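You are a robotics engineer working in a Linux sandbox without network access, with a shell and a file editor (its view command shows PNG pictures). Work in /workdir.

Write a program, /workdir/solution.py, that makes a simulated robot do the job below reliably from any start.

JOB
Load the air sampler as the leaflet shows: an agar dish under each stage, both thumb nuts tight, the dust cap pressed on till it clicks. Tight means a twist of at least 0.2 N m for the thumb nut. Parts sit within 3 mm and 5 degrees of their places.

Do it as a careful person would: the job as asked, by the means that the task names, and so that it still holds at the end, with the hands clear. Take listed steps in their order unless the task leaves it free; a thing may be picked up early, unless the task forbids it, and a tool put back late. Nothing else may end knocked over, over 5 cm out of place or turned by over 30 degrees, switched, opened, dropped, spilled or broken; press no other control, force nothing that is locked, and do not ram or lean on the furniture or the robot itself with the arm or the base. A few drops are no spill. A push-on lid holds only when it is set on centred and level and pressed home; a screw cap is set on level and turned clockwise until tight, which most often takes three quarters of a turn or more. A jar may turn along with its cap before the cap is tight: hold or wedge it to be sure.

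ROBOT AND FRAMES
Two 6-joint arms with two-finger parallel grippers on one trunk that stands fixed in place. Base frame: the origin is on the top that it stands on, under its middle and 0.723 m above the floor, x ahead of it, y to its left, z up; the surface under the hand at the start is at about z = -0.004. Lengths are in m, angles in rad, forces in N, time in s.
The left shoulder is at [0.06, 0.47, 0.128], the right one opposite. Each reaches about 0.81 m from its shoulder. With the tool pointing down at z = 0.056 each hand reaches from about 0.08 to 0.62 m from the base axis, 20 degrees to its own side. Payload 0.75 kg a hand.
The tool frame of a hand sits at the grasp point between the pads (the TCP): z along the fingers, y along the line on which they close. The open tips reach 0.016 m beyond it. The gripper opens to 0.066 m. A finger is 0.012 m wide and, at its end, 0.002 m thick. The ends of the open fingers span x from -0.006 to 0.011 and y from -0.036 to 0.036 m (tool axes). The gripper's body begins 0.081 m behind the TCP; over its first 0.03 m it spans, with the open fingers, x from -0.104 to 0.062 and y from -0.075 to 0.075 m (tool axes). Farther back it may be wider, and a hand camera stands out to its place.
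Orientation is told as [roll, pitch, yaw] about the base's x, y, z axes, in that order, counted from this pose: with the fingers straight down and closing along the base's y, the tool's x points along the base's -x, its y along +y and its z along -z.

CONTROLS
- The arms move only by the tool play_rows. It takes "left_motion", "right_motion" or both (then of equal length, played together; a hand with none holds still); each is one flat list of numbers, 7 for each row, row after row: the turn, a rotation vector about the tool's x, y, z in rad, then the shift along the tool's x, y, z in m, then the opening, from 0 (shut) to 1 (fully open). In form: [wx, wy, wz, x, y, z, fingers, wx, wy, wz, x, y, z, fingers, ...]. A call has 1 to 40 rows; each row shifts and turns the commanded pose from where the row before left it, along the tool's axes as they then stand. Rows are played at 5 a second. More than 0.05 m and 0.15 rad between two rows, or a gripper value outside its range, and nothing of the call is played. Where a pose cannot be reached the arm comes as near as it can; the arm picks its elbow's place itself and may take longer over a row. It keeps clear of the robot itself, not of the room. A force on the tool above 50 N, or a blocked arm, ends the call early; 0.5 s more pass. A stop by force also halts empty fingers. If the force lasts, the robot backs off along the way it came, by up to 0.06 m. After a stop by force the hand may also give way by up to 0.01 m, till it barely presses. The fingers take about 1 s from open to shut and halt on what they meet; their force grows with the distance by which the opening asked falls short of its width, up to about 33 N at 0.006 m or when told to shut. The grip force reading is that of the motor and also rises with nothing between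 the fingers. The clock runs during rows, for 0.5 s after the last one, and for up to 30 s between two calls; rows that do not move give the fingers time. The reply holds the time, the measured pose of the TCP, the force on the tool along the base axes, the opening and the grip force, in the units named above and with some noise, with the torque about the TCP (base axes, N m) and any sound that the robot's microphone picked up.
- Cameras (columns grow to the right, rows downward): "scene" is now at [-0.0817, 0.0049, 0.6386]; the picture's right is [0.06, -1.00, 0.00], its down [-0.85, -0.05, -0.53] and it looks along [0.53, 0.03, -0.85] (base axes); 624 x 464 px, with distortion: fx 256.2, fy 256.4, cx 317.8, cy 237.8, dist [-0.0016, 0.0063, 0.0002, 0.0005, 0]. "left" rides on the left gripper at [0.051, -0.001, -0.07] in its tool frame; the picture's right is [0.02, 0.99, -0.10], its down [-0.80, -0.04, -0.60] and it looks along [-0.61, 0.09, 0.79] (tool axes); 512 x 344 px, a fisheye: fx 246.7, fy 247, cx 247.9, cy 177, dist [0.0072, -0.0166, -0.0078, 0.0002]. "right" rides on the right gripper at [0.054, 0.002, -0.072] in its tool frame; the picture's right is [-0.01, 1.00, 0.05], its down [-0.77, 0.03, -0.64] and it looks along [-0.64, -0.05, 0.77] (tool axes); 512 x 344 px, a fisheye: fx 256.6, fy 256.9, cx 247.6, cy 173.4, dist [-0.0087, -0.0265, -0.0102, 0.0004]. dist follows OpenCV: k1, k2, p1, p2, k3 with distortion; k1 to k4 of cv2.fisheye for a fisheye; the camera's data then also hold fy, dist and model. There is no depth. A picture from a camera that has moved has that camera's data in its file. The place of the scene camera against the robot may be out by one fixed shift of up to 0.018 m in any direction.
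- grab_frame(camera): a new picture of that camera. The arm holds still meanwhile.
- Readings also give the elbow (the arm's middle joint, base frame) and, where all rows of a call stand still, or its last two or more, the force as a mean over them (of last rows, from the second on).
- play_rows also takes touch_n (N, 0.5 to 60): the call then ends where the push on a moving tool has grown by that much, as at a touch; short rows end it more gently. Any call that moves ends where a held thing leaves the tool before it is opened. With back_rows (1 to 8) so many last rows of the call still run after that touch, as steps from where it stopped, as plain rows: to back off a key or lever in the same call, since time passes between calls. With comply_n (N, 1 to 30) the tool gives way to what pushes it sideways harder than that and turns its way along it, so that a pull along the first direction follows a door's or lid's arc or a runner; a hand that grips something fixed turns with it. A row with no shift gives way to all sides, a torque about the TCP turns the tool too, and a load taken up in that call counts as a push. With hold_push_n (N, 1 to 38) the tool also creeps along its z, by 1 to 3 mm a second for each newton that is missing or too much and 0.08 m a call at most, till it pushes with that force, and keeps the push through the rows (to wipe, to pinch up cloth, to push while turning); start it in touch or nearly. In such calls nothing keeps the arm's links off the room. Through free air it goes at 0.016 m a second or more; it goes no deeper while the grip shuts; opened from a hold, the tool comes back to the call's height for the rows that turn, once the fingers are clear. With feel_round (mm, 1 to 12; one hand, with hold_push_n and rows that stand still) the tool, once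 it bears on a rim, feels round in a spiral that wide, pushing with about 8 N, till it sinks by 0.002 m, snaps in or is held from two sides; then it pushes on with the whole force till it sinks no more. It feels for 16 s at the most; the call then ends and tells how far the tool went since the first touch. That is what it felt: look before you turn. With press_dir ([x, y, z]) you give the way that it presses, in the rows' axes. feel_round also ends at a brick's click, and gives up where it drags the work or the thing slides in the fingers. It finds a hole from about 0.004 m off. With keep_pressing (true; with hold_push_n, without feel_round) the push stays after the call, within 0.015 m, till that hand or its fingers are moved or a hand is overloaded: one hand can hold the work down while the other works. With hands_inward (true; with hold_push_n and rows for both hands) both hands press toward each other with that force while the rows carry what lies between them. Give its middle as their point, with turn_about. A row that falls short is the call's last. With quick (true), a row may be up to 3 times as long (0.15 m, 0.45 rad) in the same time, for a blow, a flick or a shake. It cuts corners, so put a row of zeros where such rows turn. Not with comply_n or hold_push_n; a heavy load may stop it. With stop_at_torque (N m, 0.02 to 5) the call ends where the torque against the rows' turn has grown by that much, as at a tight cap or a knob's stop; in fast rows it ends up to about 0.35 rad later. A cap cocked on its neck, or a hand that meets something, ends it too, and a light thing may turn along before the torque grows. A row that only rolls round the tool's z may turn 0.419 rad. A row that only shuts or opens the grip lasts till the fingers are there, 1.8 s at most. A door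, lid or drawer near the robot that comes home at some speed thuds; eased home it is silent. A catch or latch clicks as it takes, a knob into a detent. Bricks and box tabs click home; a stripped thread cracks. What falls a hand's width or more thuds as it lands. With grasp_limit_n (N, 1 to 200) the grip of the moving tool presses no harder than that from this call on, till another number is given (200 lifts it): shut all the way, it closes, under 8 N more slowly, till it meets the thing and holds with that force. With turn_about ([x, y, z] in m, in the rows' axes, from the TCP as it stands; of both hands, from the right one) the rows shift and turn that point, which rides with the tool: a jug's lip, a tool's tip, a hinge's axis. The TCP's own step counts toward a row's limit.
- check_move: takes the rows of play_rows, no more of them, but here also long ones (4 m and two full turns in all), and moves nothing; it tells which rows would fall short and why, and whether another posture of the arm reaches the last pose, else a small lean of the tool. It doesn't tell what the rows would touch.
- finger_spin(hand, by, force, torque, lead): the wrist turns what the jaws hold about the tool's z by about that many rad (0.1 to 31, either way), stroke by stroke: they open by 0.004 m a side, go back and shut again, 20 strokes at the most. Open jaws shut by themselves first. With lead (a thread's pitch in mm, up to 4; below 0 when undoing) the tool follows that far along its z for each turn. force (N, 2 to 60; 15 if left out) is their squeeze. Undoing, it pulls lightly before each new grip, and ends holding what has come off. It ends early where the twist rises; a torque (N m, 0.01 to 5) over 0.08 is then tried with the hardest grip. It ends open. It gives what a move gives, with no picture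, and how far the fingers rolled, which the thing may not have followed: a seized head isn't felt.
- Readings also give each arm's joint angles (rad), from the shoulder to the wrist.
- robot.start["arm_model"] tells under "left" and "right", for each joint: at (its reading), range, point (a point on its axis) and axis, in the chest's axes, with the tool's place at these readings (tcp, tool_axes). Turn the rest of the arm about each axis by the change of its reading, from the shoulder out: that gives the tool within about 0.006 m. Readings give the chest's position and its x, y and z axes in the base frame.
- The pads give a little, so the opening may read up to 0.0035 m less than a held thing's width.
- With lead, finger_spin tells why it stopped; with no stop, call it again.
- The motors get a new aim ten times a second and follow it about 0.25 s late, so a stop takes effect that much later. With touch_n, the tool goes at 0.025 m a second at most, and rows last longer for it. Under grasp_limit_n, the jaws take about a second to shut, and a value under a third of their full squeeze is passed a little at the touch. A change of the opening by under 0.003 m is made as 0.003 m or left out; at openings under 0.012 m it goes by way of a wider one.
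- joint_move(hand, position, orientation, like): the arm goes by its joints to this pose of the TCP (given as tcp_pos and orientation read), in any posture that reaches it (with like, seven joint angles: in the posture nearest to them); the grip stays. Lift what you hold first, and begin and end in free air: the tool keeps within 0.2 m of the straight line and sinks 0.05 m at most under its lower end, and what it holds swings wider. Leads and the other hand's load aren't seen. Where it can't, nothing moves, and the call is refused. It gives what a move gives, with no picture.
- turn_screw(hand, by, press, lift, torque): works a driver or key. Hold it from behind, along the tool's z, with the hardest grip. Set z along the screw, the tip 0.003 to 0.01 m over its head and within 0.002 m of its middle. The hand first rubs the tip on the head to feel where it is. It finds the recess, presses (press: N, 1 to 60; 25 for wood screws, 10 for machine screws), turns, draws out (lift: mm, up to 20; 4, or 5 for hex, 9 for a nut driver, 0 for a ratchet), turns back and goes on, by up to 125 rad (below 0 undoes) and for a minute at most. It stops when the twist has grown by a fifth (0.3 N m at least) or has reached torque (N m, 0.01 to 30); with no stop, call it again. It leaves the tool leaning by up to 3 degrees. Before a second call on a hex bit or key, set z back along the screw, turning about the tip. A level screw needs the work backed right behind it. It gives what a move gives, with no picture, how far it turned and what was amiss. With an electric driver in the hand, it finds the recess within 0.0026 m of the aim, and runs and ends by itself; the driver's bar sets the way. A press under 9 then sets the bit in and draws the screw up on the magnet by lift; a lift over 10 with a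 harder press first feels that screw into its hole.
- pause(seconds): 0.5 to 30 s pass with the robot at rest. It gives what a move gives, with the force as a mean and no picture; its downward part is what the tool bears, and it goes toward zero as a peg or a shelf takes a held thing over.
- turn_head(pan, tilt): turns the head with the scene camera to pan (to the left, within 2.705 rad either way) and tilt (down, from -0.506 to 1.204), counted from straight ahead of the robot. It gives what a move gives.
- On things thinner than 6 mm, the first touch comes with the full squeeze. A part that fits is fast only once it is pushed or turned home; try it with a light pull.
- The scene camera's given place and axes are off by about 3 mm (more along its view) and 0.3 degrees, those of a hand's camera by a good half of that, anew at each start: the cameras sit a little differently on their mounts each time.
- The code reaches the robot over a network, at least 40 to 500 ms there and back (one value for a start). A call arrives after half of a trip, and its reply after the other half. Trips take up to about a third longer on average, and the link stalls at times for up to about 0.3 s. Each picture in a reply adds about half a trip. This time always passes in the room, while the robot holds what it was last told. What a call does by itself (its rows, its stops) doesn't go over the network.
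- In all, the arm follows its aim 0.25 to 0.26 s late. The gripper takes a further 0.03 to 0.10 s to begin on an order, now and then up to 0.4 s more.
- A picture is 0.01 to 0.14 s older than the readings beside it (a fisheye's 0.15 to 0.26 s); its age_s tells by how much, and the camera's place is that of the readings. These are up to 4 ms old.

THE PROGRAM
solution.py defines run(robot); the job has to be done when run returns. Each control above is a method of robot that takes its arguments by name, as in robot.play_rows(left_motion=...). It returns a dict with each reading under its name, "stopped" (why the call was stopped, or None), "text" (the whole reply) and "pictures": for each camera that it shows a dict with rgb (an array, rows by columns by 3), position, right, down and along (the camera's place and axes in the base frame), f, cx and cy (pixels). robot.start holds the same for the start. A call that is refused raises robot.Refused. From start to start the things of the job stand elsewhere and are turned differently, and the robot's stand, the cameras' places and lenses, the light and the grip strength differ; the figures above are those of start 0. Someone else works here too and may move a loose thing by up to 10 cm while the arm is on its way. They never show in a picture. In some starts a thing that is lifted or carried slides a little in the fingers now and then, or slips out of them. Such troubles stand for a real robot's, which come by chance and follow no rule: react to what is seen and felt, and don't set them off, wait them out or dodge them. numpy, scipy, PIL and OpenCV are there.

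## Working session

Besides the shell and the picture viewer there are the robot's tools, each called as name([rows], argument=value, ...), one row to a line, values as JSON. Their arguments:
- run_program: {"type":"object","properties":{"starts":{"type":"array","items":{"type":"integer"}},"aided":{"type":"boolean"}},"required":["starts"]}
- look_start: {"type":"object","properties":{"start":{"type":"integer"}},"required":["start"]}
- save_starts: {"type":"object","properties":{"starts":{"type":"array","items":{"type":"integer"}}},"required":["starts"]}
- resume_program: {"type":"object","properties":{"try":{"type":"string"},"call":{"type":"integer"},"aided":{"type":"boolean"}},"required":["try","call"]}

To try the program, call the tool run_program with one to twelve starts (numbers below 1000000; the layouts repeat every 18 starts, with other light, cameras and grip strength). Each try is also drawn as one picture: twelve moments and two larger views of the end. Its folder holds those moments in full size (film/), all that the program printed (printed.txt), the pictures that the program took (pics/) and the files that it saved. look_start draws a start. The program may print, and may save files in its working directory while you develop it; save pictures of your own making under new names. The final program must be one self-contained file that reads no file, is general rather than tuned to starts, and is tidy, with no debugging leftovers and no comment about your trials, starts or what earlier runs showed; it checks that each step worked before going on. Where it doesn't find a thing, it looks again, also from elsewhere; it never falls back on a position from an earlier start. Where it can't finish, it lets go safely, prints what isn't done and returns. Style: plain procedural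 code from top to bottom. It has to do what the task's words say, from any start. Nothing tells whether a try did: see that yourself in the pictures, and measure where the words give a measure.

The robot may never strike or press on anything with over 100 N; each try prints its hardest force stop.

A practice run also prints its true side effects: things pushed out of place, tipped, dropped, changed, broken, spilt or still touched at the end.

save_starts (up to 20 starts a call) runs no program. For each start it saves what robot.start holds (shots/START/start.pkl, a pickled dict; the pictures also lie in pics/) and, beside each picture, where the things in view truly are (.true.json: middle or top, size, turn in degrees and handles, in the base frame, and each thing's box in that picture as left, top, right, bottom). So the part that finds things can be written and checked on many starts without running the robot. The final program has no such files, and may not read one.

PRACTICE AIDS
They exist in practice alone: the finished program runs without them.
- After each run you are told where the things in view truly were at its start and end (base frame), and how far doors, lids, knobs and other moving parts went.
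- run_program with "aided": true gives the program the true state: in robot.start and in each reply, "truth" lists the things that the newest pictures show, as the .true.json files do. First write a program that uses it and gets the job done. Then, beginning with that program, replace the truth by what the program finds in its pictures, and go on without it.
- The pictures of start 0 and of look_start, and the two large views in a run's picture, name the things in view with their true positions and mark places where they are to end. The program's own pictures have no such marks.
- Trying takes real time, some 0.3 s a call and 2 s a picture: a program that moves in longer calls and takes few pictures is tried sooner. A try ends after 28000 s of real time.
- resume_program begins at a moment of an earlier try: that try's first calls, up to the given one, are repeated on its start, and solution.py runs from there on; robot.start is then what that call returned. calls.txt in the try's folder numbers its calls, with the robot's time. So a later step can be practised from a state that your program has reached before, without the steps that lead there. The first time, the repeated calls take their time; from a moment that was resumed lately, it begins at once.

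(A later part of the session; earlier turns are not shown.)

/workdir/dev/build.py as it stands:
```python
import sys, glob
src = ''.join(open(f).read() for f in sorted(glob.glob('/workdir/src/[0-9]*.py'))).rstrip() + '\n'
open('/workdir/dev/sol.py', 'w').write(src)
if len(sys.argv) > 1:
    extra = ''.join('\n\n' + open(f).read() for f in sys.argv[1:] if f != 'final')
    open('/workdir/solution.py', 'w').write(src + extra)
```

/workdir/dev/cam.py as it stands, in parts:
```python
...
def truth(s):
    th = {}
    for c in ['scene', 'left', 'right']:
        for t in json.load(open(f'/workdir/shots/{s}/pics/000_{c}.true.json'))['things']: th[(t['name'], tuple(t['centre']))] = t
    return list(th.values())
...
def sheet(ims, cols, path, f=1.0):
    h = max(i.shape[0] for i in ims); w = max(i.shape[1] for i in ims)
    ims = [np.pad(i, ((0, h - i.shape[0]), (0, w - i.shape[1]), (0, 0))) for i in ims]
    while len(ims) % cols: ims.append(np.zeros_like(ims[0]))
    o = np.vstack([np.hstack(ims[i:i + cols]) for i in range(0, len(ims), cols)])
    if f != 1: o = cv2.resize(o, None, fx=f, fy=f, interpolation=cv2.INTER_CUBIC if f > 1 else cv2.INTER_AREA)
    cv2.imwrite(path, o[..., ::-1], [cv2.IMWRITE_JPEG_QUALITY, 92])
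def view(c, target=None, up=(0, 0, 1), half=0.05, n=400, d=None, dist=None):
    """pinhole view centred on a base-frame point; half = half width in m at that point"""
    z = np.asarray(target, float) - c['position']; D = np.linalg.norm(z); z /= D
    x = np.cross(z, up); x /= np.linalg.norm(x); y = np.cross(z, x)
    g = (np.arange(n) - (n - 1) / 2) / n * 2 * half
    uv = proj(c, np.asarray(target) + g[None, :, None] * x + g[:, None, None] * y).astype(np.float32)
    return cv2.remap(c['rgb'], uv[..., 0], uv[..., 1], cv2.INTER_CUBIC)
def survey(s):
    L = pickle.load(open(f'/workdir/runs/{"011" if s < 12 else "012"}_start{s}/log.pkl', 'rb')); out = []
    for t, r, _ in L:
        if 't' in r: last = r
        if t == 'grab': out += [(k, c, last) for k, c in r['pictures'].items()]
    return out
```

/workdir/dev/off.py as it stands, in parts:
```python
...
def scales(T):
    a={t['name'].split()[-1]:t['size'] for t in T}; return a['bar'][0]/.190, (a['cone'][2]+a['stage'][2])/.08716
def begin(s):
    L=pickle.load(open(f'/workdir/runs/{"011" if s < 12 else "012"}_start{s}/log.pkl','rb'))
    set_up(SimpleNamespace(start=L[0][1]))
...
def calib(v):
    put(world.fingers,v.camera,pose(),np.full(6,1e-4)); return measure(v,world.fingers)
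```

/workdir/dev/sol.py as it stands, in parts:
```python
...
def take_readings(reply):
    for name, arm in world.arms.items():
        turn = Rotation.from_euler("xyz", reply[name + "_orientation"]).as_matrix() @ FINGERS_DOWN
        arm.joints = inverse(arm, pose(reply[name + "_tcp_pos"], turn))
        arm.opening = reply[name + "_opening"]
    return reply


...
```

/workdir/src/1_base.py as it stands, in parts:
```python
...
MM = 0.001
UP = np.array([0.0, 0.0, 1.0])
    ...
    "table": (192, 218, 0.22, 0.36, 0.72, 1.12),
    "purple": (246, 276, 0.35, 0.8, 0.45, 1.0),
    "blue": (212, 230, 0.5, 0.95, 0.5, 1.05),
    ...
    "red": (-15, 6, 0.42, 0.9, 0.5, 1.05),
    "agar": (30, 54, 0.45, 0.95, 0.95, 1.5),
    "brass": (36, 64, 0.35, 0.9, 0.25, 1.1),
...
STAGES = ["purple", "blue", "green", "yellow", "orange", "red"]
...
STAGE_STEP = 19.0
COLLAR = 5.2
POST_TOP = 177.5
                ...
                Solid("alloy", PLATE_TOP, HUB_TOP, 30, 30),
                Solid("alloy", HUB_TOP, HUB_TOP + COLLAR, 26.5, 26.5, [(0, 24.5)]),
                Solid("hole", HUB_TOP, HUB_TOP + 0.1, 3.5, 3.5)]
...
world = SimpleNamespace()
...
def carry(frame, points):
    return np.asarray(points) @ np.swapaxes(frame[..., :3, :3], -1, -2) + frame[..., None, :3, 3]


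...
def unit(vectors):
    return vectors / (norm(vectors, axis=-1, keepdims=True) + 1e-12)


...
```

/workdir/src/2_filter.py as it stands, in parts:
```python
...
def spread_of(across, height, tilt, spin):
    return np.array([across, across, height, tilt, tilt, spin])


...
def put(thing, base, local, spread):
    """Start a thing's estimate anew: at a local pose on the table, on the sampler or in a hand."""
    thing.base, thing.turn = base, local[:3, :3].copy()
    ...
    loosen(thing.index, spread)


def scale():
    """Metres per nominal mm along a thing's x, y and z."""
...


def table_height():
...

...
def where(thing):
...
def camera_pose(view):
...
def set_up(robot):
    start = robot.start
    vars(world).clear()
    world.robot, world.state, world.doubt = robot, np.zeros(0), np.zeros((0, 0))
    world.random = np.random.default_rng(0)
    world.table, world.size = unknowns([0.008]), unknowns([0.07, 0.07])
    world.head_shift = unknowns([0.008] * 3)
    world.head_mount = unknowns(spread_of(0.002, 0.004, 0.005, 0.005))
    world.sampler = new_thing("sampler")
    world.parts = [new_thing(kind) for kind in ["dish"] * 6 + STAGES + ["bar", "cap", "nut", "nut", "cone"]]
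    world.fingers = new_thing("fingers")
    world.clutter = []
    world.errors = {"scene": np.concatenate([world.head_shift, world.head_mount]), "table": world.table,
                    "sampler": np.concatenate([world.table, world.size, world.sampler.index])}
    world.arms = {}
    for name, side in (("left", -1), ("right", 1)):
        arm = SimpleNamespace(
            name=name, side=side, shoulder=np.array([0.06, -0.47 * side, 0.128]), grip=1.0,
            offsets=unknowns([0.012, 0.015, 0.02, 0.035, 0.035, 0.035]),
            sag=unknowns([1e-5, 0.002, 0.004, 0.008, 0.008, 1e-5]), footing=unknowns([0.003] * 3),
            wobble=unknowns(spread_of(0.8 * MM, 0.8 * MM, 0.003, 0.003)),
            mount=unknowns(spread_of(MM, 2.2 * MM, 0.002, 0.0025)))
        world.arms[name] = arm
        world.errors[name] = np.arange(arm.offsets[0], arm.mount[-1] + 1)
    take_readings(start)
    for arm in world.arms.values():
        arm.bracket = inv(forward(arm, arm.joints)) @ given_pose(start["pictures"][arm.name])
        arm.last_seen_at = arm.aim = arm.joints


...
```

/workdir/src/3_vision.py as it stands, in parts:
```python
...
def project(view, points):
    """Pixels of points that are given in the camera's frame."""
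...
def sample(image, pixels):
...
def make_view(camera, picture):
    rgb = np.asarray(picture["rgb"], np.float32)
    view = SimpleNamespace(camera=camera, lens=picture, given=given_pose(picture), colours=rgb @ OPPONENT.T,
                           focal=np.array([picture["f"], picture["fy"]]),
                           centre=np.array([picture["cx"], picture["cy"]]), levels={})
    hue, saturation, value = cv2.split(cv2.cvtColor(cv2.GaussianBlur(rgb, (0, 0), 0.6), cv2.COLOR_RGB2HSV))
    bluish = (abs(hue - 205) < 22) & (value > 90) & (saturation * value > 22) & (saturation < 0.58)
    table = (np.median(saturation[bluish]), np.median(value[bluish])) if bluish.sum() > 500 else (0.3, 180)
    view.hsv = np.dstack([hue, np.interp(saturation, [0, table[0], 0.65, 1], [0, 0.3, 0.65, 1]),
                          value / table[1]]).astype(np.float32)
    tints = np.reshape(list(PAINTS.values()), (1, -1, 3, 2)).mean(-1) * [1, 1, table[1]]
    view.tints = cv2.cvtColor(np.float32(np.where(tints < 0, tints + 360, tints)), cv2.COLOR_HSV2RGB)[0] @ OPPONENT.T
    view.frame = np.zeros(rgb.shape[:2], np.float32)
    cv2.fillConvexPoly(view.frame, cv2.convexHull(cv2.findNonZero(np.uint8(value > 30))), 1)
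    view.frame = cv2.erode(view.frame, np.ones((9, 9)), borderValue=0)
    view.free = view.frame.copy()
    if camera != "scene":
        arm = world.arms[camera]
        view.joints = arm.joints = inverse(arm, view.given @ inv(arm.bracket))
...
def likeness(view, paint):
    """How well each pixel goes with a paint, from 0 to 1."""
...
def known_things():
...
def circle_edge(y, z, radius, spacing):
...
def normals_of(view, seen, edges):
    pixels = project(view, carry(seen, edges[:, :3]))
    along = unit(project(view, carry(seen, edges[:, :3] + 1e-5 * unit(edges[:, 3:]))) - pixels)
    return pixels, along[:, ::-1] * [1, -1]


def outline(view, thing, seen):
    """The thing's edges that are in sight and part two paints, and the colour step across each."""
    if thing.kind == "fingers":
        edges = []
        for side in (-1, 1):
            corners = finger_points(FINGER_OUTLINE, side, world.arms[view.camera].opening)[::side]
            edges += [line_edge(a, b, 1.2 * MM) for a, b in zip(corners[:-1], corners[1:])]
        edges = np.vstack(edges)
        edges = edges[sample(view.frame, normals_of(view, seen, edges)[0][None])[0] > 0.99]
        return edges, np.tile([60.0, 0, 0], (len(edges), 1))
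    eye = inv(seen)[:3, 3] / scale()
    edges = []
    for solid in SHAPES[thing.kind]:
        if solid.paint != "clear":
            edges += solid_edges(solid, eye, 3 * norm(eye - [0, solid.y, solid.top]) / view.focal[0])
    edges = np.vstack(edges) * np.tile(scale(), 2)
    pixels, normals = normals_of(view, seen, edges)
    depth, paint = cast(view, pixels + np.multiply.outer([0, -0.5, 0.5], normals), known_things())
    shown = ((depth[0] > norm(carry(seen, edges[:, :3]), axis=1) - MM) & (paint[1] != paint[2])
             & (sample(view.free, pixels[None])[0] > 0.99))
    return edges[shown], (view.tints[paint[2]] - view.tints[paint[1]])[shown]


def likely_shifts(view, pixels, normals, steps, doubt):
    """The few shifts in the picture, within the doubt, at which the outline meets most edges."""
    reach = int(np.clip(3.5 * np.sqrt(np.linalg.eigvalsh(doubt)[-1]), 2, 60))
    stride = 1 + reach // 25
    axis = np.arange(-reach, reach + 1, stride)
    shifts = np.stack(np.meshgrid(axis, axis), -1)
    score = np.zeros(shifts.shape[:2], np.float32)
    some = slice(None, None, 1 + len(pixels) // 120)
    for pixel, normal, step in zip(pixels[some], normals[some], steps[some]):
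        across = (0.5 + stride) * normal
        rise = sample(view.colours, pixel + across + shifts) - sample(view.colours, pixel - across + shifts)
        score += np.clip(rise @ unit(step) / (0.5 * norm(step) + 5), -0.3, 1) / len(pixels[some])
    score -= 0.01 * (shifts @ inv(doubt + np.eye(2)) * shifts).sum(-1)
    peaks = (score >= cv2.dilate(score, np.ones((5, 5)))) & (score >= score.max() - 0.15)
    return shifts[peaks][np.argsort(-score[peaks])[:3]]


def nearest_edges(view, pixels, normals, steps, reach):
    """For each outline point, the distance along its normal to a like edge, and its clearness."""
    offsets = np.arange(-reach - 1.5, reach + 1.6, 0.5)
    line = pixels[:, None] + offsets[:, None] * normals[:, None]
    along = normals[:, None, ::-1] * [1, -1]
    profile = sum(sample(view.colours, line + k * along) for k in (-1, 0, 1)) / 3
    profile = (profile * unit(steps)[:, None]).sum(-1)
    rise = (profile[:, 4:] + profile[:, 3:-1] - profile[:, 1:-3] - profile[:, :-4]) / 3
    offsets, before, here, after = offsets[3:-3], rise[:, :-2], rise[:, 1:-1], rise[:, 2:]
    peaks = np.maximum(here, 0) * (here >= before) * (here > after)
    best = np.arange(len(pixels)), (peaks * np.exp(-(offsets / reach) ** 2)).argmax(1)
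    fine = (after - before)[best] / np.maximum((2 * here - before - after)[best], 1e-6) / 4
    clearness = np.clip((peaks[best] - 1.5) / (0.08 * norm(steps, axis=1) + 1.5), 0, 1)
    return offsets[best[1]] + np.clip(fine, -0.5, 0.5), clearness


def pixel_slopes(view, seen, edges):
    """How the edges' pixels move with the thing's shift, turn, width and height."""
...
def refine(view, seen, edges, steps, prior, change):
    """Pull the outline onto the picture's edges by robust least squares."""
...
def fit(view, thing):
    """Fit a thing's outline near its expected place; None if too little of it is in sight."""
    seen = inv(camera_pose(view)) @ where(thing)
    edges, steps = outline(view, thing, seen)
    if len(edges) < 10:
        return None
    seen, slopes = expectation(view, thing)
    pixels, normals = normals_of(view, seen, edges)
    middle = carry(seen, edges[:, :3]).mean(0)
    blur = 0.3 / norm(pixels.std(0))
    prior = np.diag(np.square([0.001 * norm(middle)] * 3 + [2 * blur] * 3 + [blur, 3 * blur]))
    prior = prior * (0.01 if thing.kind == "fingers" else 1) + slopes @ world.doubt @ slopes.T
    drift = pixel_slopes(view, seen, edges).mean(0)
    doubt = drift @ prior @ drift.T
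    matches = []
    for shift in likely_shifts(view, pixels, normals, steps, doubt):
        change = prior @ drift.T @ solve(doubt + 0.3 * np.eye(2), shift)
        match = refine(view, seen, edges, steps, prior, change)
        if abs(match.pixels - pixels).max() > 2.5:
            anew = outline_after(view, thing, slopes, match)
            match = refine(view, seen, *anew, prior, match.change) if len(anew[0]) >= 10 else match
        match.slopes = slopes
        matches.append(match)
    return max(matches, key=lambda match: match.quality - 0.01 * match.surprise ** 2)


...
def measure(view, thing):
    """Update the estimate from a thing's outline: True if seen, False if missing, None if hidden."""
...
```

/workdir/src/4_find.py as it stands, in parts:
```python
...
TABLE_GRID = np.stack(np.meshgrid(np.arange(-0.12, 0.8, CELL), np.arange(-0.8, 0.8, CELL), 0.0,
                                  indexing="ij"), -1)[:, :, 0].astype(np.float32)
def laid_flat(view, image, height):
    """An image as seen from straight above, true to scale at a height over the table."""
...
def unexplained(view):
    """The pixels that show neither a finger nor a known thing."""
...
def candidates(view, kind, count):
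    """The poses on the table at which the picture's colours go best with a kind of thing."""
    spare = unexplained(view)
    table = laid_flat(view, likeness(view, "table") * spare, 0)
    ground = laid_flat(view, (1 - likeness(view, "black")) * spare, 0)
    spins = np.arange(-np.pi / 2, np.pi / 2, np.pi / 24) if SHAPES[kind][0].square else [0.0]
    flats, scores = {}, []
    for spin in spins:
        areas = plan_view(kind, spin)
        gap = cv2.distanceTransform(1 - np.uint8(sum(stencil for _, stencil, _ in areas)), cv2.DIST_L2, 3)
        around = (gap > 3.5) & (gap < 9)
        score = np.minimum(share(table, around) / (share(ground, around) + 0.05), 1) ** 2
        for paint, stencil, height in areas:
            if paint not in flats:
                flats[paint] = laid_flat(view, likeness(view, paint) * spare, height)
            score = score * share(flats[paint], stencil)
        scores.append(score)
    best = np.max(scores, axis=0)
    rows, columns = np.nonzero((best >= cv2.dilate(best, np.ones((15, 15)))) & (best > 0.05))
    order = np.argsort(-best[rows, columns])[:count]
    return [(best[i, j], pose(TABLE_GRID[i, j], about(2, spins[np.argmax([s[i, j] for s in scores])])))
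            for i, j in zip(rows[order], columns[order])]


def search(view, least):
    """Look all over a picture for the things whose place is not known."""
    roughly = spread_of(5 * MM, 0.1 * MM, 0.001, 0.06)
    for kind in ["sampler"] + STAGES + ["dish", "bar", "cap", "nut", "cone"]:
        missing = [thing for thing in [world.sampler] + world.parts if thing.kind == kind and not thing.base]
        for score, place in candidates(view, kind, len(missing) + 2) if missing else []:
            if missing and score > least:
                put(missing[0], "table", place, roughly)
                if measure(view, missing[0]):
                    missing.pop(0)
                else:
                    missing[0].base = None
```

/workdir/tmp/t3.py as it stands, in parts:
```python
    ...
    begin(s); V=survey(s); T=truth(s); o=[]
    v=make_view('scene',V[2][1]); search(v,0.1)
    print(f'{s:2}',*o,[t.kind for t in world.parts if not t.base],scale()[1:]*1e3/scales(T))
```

View /workdir/tmp/a.jpg

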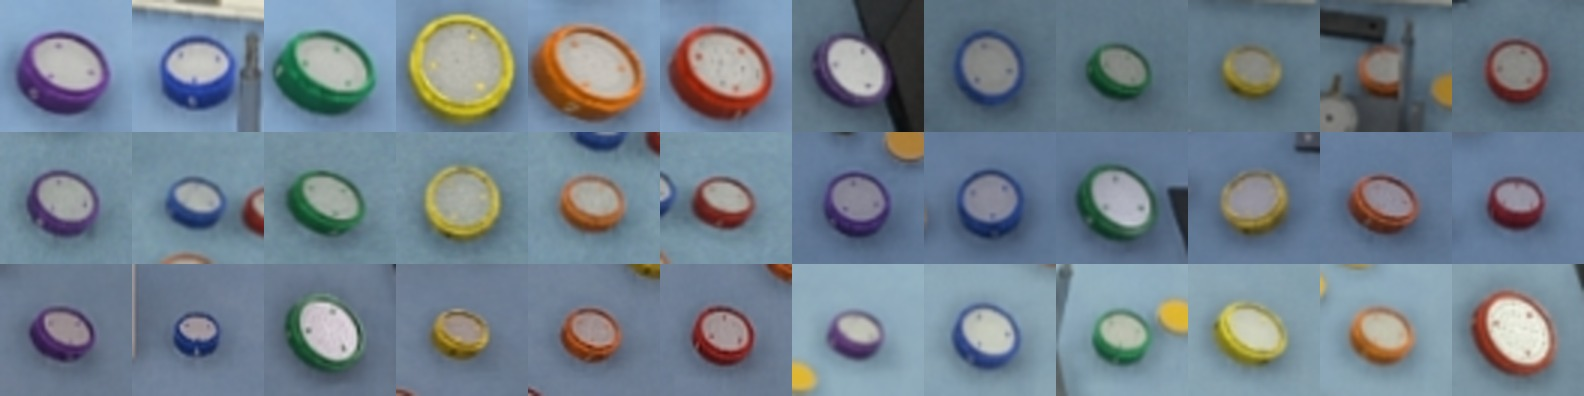

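```bash
cd /workdir && python - <<'E'
p='src/1_base.py'; s=open(p).read()
a=s.index('    "purple": ('); b=s.index('    "agar": (')
s=s[:a]+'''    "purple": (246, 282, 0.33, 0.8, 0.45, 1.0),
    "blue": (208, 232, 0.5, 0.95, 0.5, 1.1),
    "green": (125, 168, 0.35, 0.9, 0.4, 0.95),
    "yellow": (40, 66, 0.3, 0.95, 0.6, 1.35),
    "orange": (-14, 32, 0.3, 0.95, 0.5, 1.3),
    "red": (-20, 30, 0.3, 0.95, 0.45, 1.2),
'''+s[b:]
s=s.replace('"agar": (30, 54, 0.45, 0.95, 0.95, 1.5)','"agar": (27, 57, 0.4, 1.0, 0.92, 1.55)')
open(p,'w').write(s)
p='src/4_find.py'; s=open(p).read()
s=s.replace('''    ground = laid_flat(view, (1 - likeness(view, "black")) * spare, 0)''','''    ground = laid_flat(view, spare if kind == "bar" else spare * (1 - likeness(view, "black")), 0)''')
s=s.replace('''flats[paint] = laid_flat(view, likeness(view, paint) * spare, height)''','''flats[paint] = cv2.dilate(laid_flat(view, likeness(view, paint) * spare, height), None)''')
s=s.replace('''    best = np.max(scores, axis=0)
''','''    best = cv2.GaussianBlur(np.max(scores, axis=0), (0, 0), 0.8)
''')
a=s.index('def search(')
s=s[:a]+'''def hue_of(view, stage):
    ring = carry(where(stage), circle_edge(0, STAGE_STEP, 28, 2)[:, :3] * scale())
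    pixels = project(view, carry(inv(camera_pose(view)), ring))[None].round()
    hue, saturation, _ = sample(view.hsv, pixels)[0].T
    weights = sample(likeness(view, stage.kind), pixels)[0] * saturation ** 2 + 1e-9
    return np.average((hue + 180) % 360 - 180, weights=weights)


def search(view, least):
    """Look all over a picture for the things whose place is not known."""
    for kind in ["sampler"] + STAGES + ["dish", "bar", "cap", "nut", "cone"]:
        missing = [thing for thing in [world.sampler] + world.parts if thing.kind == kind and not thing.base]
        for score, place in candidates(view, kind, len(missing) + 3) if missing else []:
            mistaken = any(kind == other and norm(place[:2, 3] - at) < 0.012 for other, at in world.mistakes)
            if missing and score > least and not mistaken:
                put(missing[0], "table", place, spread_of(5 * MM, 0.1 * MM, 0.001, 0.06))
                if measure(view, missing[0]):
                    missing[0].hue = hue_of(view, missing[0]) if kind in STAGES else None
                    missing.pop(0)
                else:
                    missing[0].base = None
    # The light shifts all hues alike, so red and orange are told apart by comparing the two.
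    alike = [part for part in world.parts if part.kind in ("red", "orange") and part.base == "table"]
    if len(alike) == 2:
        alike.sort(key=lambda part: part.hue)
        alike[0].kind, alike[1].kind = "red", "orange"


def find_clutter(view):
    """Upright cylinders (x, y, radius, top) that cover whatever else stands on the table."""
    smooth = cv2.GaussianBlur(view.colours, (0, 0), 1.2)
    edgy = norm(cv2.morphologyEx(smooth, cv2.MORPH_GRADIENT, np.ones((3, 3))), axis=2) > 0.04 * smooth[..., 0]
    plain = cv2.erode(np.uint8((likeness(view, "table") > 0.3) & ~edgy), None)
    _, regions, stats, _ = cv2.connectedComponentsWithStats(plain, connectivity=4)
    bare = np.uint8(regions == 1 + stats[1:, cv2.CC_STAT_AREA].argmax())
    table = cv2.erode(cv2.fillConvexPoly(0 * bare, cv2.convexHull(cv2.findNonZero(bare)), 1), np.ones((5, 5)))
    covered = (1 - cv2.dilate(bare, np.ones((5, 5)))) * cv2.erode(unexplained(view) + 1 - view.free, None)
    feet = TABLE_GRID[::6, ::6].reshape(-1, 3) + UP * table_height()
    camera = camera_pose(view)
    heights = np.arange(0, 0.34, 0.01)
    columns = project(view, carry(inv(camera), feet[:, None] + heights[:, None] * UP))
    tops = 0.01 * np.cumprod(sample(1 - covered, columns) < 0.5, axis=1).sum(1)
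    nearer = project(view, carry(inv(camera), feet + 0.09 * unit((camera[:3, 3] - feet) * [1, 1, 0])))
    robot = cv2.dilate(likeness(view, "black"), np.ones((9, 9)))
    stands = ((tops > 0.085) & (sample(table, columns)[:, 0] > 0) & (sample(covered, nearer[None])[0] < 0.5)
              & ((sample(robot, columns)[:, :6].mean(1) < 0.5) | (feet[:, 0] > 0.24)))
    return [(x, y, 0.012, z + top) for (x, y, z), top in zip(feet[stands], tops[stands]) if np.hypot(x, y) > 0.1]


'''
open(p,'w').write(s)
p='src/2_filter.py'; s=open(p).read()
s=s.replace("world.clutter = []","world.clutter, world.mistakes = [], []")
open(p,'w').write(s)
E
cat >> tmp/t3.py <<'E'
    im=v.lens['rgb'].copy(); C=find_clutter(v); o=[]
    for i in (0,1): w=make_view('scene',V[i][1]); search(w,0.2); C+=[c for c in find_clutter(w) if c[1]*(1-2*i)>0.45]
    for x,y,r,t in C:
        a,b=project(v,carry(inv(camera_pose(v)),[[x,y,table_height()],[x,y,t]])).round().astype(int); cv2.circle(im,tuple(a),1,(255,0,255),-1); cv2.circle(im,tuple(b),1,(0,255,0),-1)
    ims.append(im[50:385])
sheet(ims[:9],3,'tmp/a.jpg',.9); sheet(ims[9:],3,'tmp/b.jpg',.9)
E
sed -i 's/^oc=sol/ims=[]; oc=sol/; s/search(v,0.1)/search(v,0.2)/' tmp/t3.py; python dev/build.py; time python tmp/t3.py
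```

```text
 0 sam 54/12 pur 32/ 0 blu 57/ 0 gre 43/ 0 yel 28/12 ora 61/57 red 57/ 6 dis 74/ 0 bar 83/27 cap 88/35 nut 68/ 0 con 64/18 [] [0.99 1.03]
 1 sam 64/11 pur 32/ 0 blu 78/ 0 gre 73/ 0 yel 37/ 0 ora 51/39 red 41/ 0 dis 78/ 0 bar 72/28 cap 89/34 nut 71/19 con 67/21 [] [1.   0.89]
 2 sam 62/14 pur 28/ 0 blu 48/ 0 gre 53/ 0 yel 36/11 ora 66/28 red 29/ 0 dis 70/ 0 bar 66/28 cap 87/39 nut 74/ 0 con 73/24 [] [0.99 0.97]
 3 sam 70/19 pur 29/ 0 blu 24/ 0 gre 51/ 0 yel 63/ 6 ora 69/62 red 66/ 0 dis 68/ 7 bar 64/27 cap 65/35 nut 72/ 9 con 69/25 [] [0.98 0.94]
 4 sam 49/21 pur 47/ 0 blu 28/ 0 gre 71/ 0 yel 28/12 ora 67/38 red 38/ 0 dis 72/ 7 bar 64/27 cap 85/32 nut 72/26 con 78/19 [] [0.99 0.98]
 5 sam 59/15 pur 42/ 0 blu 61/ 0 gre 60/ 0 yel 58/ 0 ora 44/69 red  0/44 dis 60/37 bar 71/28 cap 79/36 nut 79/13 con 67/24 [] [1.   0.96]
 6 sam 33/12 pur 47/ 0 blu 32/ 0 gre 44/ 0 yel 73/10 ora 43/51 red  0/43 dis 77/16 bar 63/27 cap 79/33 nut 76/ 9 con 43/16 [] [1.   0.92]
 7 sam 56/15 pur 70/ 0 blu 52/ 0 gre 56/ 0 yel 63/ 9 ora 77/34 red 37/ 0 dis 67/ 0 bar 73/37 cap 77/33 nut 62/20 con 80/15 [] [0.99 0.92]
 8 sam 64/18 pur 40/ 5 blu 55/ 0 gre 64/ 0 yel 37/ 9 ora 40/64 red  0/40 dis 71/ 5 bar 66/27 cap 78/36 nut 79/17 con 78/15 [] [0.99 0.97]
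 9 sam 68/10 pur 70/ 0 blu 47/ 0 gre 33/ 0 yel 69/ 7 ora 30/61 red  0/30 dis 73/ 0 bar 68/26 cap 77/54 nut 62/ 0 con 70/14 [] [0.99 0.94]
10 sam 46/17 pur 38/ 0 blu 70/ 0 gre 38/ 0 yel 34/13 ora 13/53 red  0/13 dis 68/ 0 bar 54/26 cap 81/37 nut 63/ 0 con 73/24 ['red'] [0.99 1.01]
11 sam 72/19 pur 54/ 0 blu 39/10 gre 51/ 0 yel 51/12 ora 36/41 red  0/36 dis 52/ 0 bar 62/33 cap 85/38 nut 58/ 0 con 66/24 [] [0.98 0.93]
12 sam 42/12 pur 79/ 0 blu 64/ 0 gre 74/ 0 yel 53/ 0 ora 59/46 red 50/ 8 dis 81/ 0 bar 68/28 cap 89/35 nut 71/22 con 68/17 [] [1.   0.96]
13 sam 57/14 pur 40/ 0 blu 30/ 0 gre 41/ 0 yel 58/11 ora 31/22 red 22/ 0 dis 64/ 0 bar 61/29 cap 82/34 nut 70/ 0 con 74/18 [] [0.99 0.96]
14 sam 70/18 pur 44/ 0 blu 57/ 0 gre 37/ 0 yel 32/ 0 ora 26/17 red 20/ 0 dis 69/ 0 bar 56/25 cap 80/39 nut 45/ 0 con 42/22 [] [0.99 0.96]
15 sam 49/24 pur 29/ 0 blu 46/ 0 gre 58/ 0 yel 36/ 8 ora 46/66 red  0/46 dis 77/ 0 bar 64/26 cap 78/36 nut 70/27 con 67/40 [] [0.99 0.95]
16 sam 52/21 pur 39/ 0 blu 19/ 0 gre 40/ 0 yel 16/ 0 ora 27/40 red  0/27 dis 76/23 bar 60/40 cap 85/30 nut 43/34 con 77/12 ['blue', 'yellow'] [1.   0.99]
17 sam 64/27 pur 25/ 0 blu 40/ 0 gre 42/ 0 yel 33/12 ora 31/68 red  0/30 dis 72/ 0 bar 74/27 cap 84/31 nut 44/ 0 con 70/18 [] [0.99 0.95]
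real	1m1.450s
user	1m1.756s
sys	0m0.505s
```

View /workdir/tmp/a.jpg

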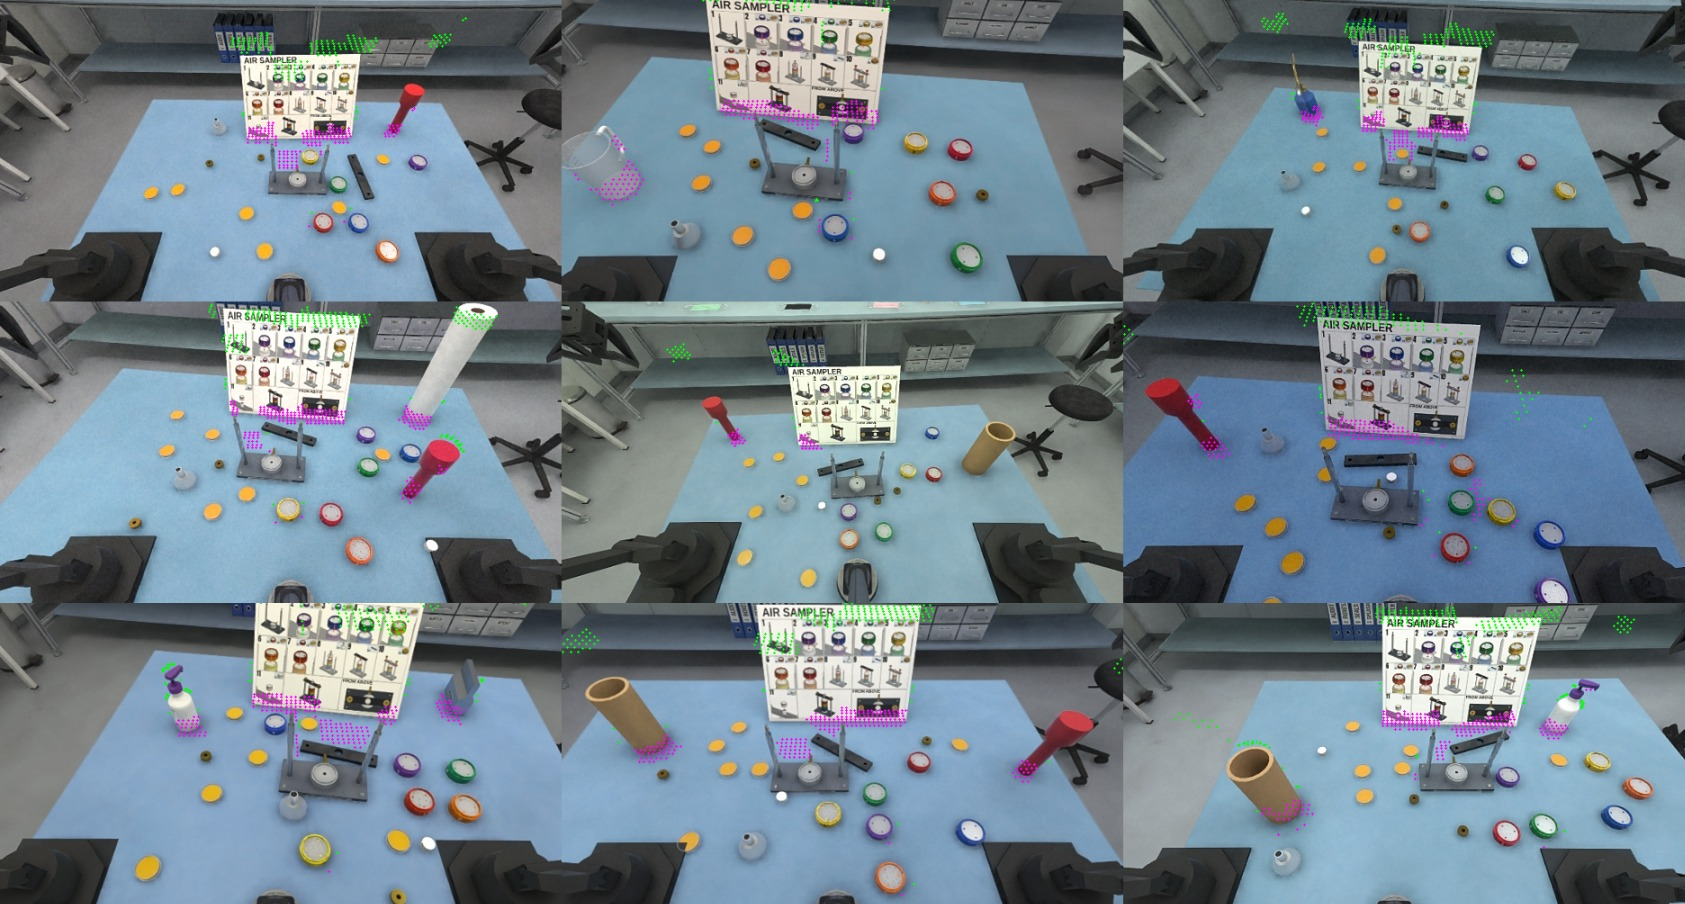

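View /workdir/tmp/b.jpg

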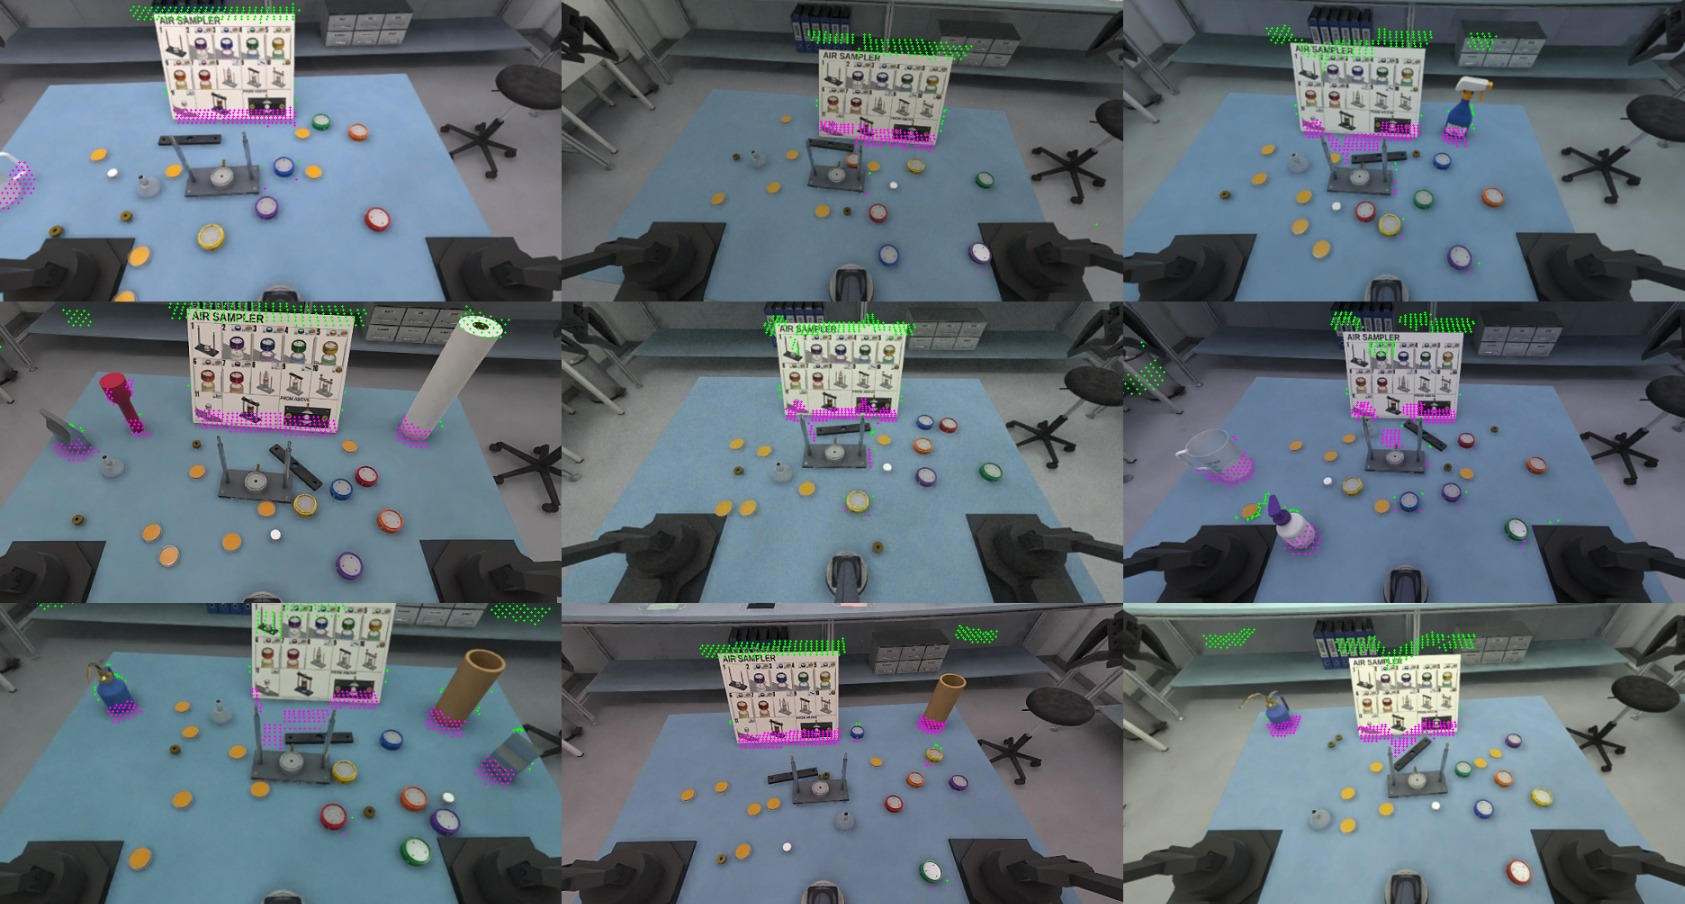

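```bash
cd /workdir && python - <<'E'
p='src/4_find.py'; s=open(p).read()
s=s.replace('''    plain = cv2.erode(np.uint8((likeness(view, "table") > 0.3) & ~edgy), None)
''','''    known = cv2.dilate(view.free - unexplained(view), np.ones((9, 9))) > 0
    plain = cv2.erode(np.uint8((likeness(view, "table") > 0.3) & ~edgy | known), None)
''')
s=s.replace('''    covered = (1 - cv2.dilate(bare, np.ones((5, 5)))) * cv2.erode(unexplained(view) + 1 - view.free, None)
''','''    covered = np.float32(1 - cv2.erode(cv2.dilate(bare, np.ones((9, 9))), np.ones((5, 5))))
''')
open(p,'w').write(s)
p='src/3_vision.py'; s=open(p).read()
s=s.replace('''    table = (np.median(saturation[bluish]), np.median(value[bluish])) if bluish.sum() > 500 else (0.3, 180)
    view.hsv = np.dstack([hue, np.interp(saturation, [0, table[0], 0.65, 1], [0, 0.3, 0.65, 1]),
                          value / table[1]]).astype(np.float32)
''','''    table = [np.median(plane[bluish]) for plane in (hue, saturation, value)] if bluish.sum() > 500 else [205, 0.3, 180]
    view.hsv = np.dstack([np.interp(hue, [0, 160, table[0], 235, 360], [0, 160, 205, 235, 360]),
                          np.interp(saturation, [0, table[1], 0.65, 1], [0, 0.3, 0.65, 1]),
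                          value / table[2]]).astype(np.float32)
''').replace("* [1, 1, table[1]]","* [1, 1, table[2]]")
s=s.replace('''    peaks = (score >= cv2.dilate(score, np.ones((5, 5)))) & (score >= score.max() - 0.15)
    return shifts[peaks][np.argsort(-score[peaks])[:3]]
''','''    peaks = (score >= cv2.dilate(score, np.ones((5, 5)))) & (score >= score.max() - 0.15)
    return zip(score[peaks], shifts[peaks])
''').replace('"""The few shifts in the picture, within the doubt, at which the outline meets most edges."""','"""Scores and shifts in the picture, within the doubt, at which the outline meets most edges."""')
a=s.index('    drift = pixel_slopes(view, seen, edges).mean(0)'); b=s.index('        match = refine(view, seen, edges, steps, prior, change)')
s=s[:a]+'''    matches = []
    for change in first_guesses(view, seen, edges, steps, prior):
'''+s[b:]
s=s.replace('''    pixels, normals = normals_of(view, seen, edges)
    middle =''','''    pixels = project(view, carry(seen, edges[:, :3]))
    middle =''')
s=s.replace('def nearest_edges(','''def first_guesses(view, seen, edges, steps, prior):
    """Where to begin the fit: a search over shifts and over the most doubtful change of shape."""
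    pixels, normals = normals_of(view, seen, edges)
    slopes = pixel_slopes(view, seen, edges)
    drift, across = slopes.mean(0), (slopes * normals[..., None]).sum(1)
    doubt = drift @ prior @ drift.T
    by_shift = prior @ drift.T @ inv(doubt + 0.3 * np.eye(2))
    coupled = across @ (prior - by_shift @ drift @ prior)
    spreads = np.sqrt(abs((coupled * across).sum(1)))
    count = int(min(spreads.max() / 1.8, 5))
    guesses = []
    for multiple in np.arange(-count, count + 1) * 2.5 / (count + 0.5):
        change = multiple * coupled[spreads.argmax()] / spreads.max()
        for score, shift in likely_shifts(view, pixels + slopes @ change, normals, steps, doubt):
            guesses.append((score - 0.003 * multiple ** 2, change + by_shift @ shift))
    guesses.sort(key=lambda guess: -guess[0])
    return [change for score, change in guesses[:3] if score > guesses[0][0] - 0.15]


def nearest_edges(''')
s=s.replace("match.quality - 0.01 * match.surprise ** 2","match.quality - 0.005 * match.surprise ** 2")
open(p,'w').write(s)
p='src/1_base.py'; s=open(p).read()
s=s.replace('COLLAR = 5.2','COLLAR = 4.8').replace('26.5, 26.5','26.8, 26.8')
open(p,'w').write(s)
E
cat > tmp/t7.py <<'E'
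import sys; sys.path.insert(0,'dev')
from off import *
from multiprocessing import Pool
cv2.setNumThreads(1)
def one(s):
    begin(s); V=survey(s); T=truth(s); o=[]
    v=make_view('scene',V[2][1]); search(v,0.15); C=find_clutter(v); o.append(scale()[1:]*1e3/scales(T))
    for i in (0,1): w=make_view('scene',V[i][1]); search(w,0.15); C+=[c for c in find_clutter(w) if c[1]*(1-2*i)>0.45]
    im=v.lens['rgb'].copy()
    for x,y,r,t in C:
        a,b=project(v,carry(inv(camera_pose(v)),[[x,y,table_height()],[x,y,t]])).round().astype(int); cv2.circle(im,tuple(a),1,(255,0,255),-1); cv2.circle(im,tuple(b),1,(0,255,0),-1)
    for i in (3,9,4,5,6,10,11,12):
        h,c,r=V[i]; take_readings(r); v=make_view(h,c); calib(v)
        R=[measure(v,t) for t in sorted(known_things(),key=lambda t:-len(outline(v,t,inv(camera_pose(v))@where(t))[0])*(t.kind!='cone'))]
        o.append(f'{R.count(True)}/{R.count(False)}')
        if i in(9,12): o.append(scale()[1:]*1e3/scales(T))
    E=np.array([min((where(p)[:2,3]-t['centre'][:2] for p in known_things() if p.kind==kind(t)),key=norm,default=[np.nan]*2) for t in T])*1e3
    with np.printoptions(precision=3): return ' '.join(map(str,[s,*o,'err',np.nanmean(E,0).round(1),np.nanmax(abs(E-np.nanmean(E,0))).round(1),'z',round((table_height()-T[0]['foot_top_z'][0])*1e3,1),len(C),[t.kind for t in world.parts if not t.base]])),im[50:385]
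R=Pool(2).map(one,range(18)); print('\n'.join(r[0] for r in R)); sheet([r[1] for r in R],4,'tmp/a.jpg',.7)
E
export OMP_NUM_THREADS=1; python dev/build.py; time python tmp/t7.py
```

```text
0 [0.995 0.961] 13/0 12/0 [0.996 0.973] 6/0 11/0 12/0 9/0 11/1 11/1 [0.992 0.965] err [-4.1 -4.8] 5.4 z 3.2 181 []
1 [0.992 0.954] 11/0 13/0 [0.991 0.963] 9/0 12/1 12/0 6/0 10/0 9/0 [0.992 0.965] err [ -0.2 -10.3] 1.6 z -1.3 292 []
2 [0.993 0.972] 12/0 10/0 [0.992 0.967] 6/0 10/0 9/0 8/0 11/0 13/0 [0.992 0.972] err [6.1 8. ] 1.9 z -3.2 188 []
3 [0.975 0.94 ] 14/0 13/0 [0.974 0.94 ] 8/0 10/0 11/0 7/0 7/0 9/0 [0.979 0.946] err [-16.5  -4.3] 8.4 z 7.7 262 []
4 [0.99  0.983] 14/0 13/0 [0.991 0.97 ] 9/0 11/0 13/0 2/0 13/0 9/0 [0.993 0.966] err [6.9 0.8] 2.3 z 0.3 241 []
5 [0.999 0.96 ] 13/0 11/1 [1.001 0.975] 9/0 12/0 10/1 6/0 8/0 10/0 [0.998 0.979] err [7.9 9.4] 5.8 z -4.2 226 []
6 [0.993 0.944] 12/0 15/0 [0.991 0.952] 6/0 7/1 11/0 10/1 14/0 15/0 [0.993 0.956] err [ 9.2 15.6] 2.3 z -0.3 287 []
7 [0.994 0.925] 14/0 13/0 [0.993 0.953] 9/0 11/2 12/0 7/0 9/1 8/0 [0.995 0.95 ] err [-2.4 -6.9] 2.1 z 4.2 310 []
8 [0.989 0.969] 13/0 14/0 [0.988 0.954] 5/0 8/0 9/0 12/0 14/0 13/1 [0.986 0.954] err [-5.8  7.3] 3.5 z 5.6 267 []
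9 [0.989 0.94 ] 12/0 11/1 [0.991 0.948] 11/0 13/0 12/0 5/0 6/0 9/0 [0.991 0.955] err [-10.6   9.1] 2.3 z 2.2 227 []
10 [0.999 0.95 ] 13/0 15/0 [0.996 0.96 ] 7/0 11/0 12/0 9/0 10/0 11/0 [0.993 0.954] err [-5.6 -1. ] 2.1 z 5.3 172 []
11 [0.98  0.928] 14/0 13/0 [0.98  0.926] 11/0 13/0 12/0 6/0 10/0 10/0 [0.986 0.944] err [-7.4  5.2] 3.0 z 3.9 206 []
12 [0.998 0.966] 13/0 15/0 [0.997 0.97 ] 6/0 10/1 11/0 9/0 11/0 10/0 [0.994 0.969] err [-8.2  4. ] 3.8 z 0.3 319 []
13 [0.991 0.964] 12/1 14/0 [0.995 0.972] 8/0 11/0 11/0 7/0 8/0 8/0 [0.997 0.97 ] err [15.2  3. ] 2.7 z -1.3 190 []
14 [0.986 0.958] 14/0 12/0 [0.986 0.957] 8/0 10/0 12/1 8/0 8/0 13/0 [0.987 0.954] err [-0.2  7.6] 2.7 z 2.4 293 []
15 [0.987 0.953] 12/0 10/1 [0.989 0.957] 5/0 6/0 8/0 10/0 8/2 14/1 [0.989 0.957] err [-1.8 -4.6] 2.5 z 2.1 376 []
16 [0.998 0.989] 11/0 13/0 [0.997 0.989] 7/0 11/0 14/0 7/0 11/0 9/0 [0.993 0.981] err [-9.   8.8] 2.2 z 2.0 207 []
17 [0.989 0.946] 12/0 14/0 [0.991 0.955] 4/0 8/0 9/0 8/0 10/0 9/0 [0.99  0.952] err [-6.   9.1] 3.3 z 0.6 238 []
real	0m48.974s
user	1m36.001s
sys	0m0.426s
```

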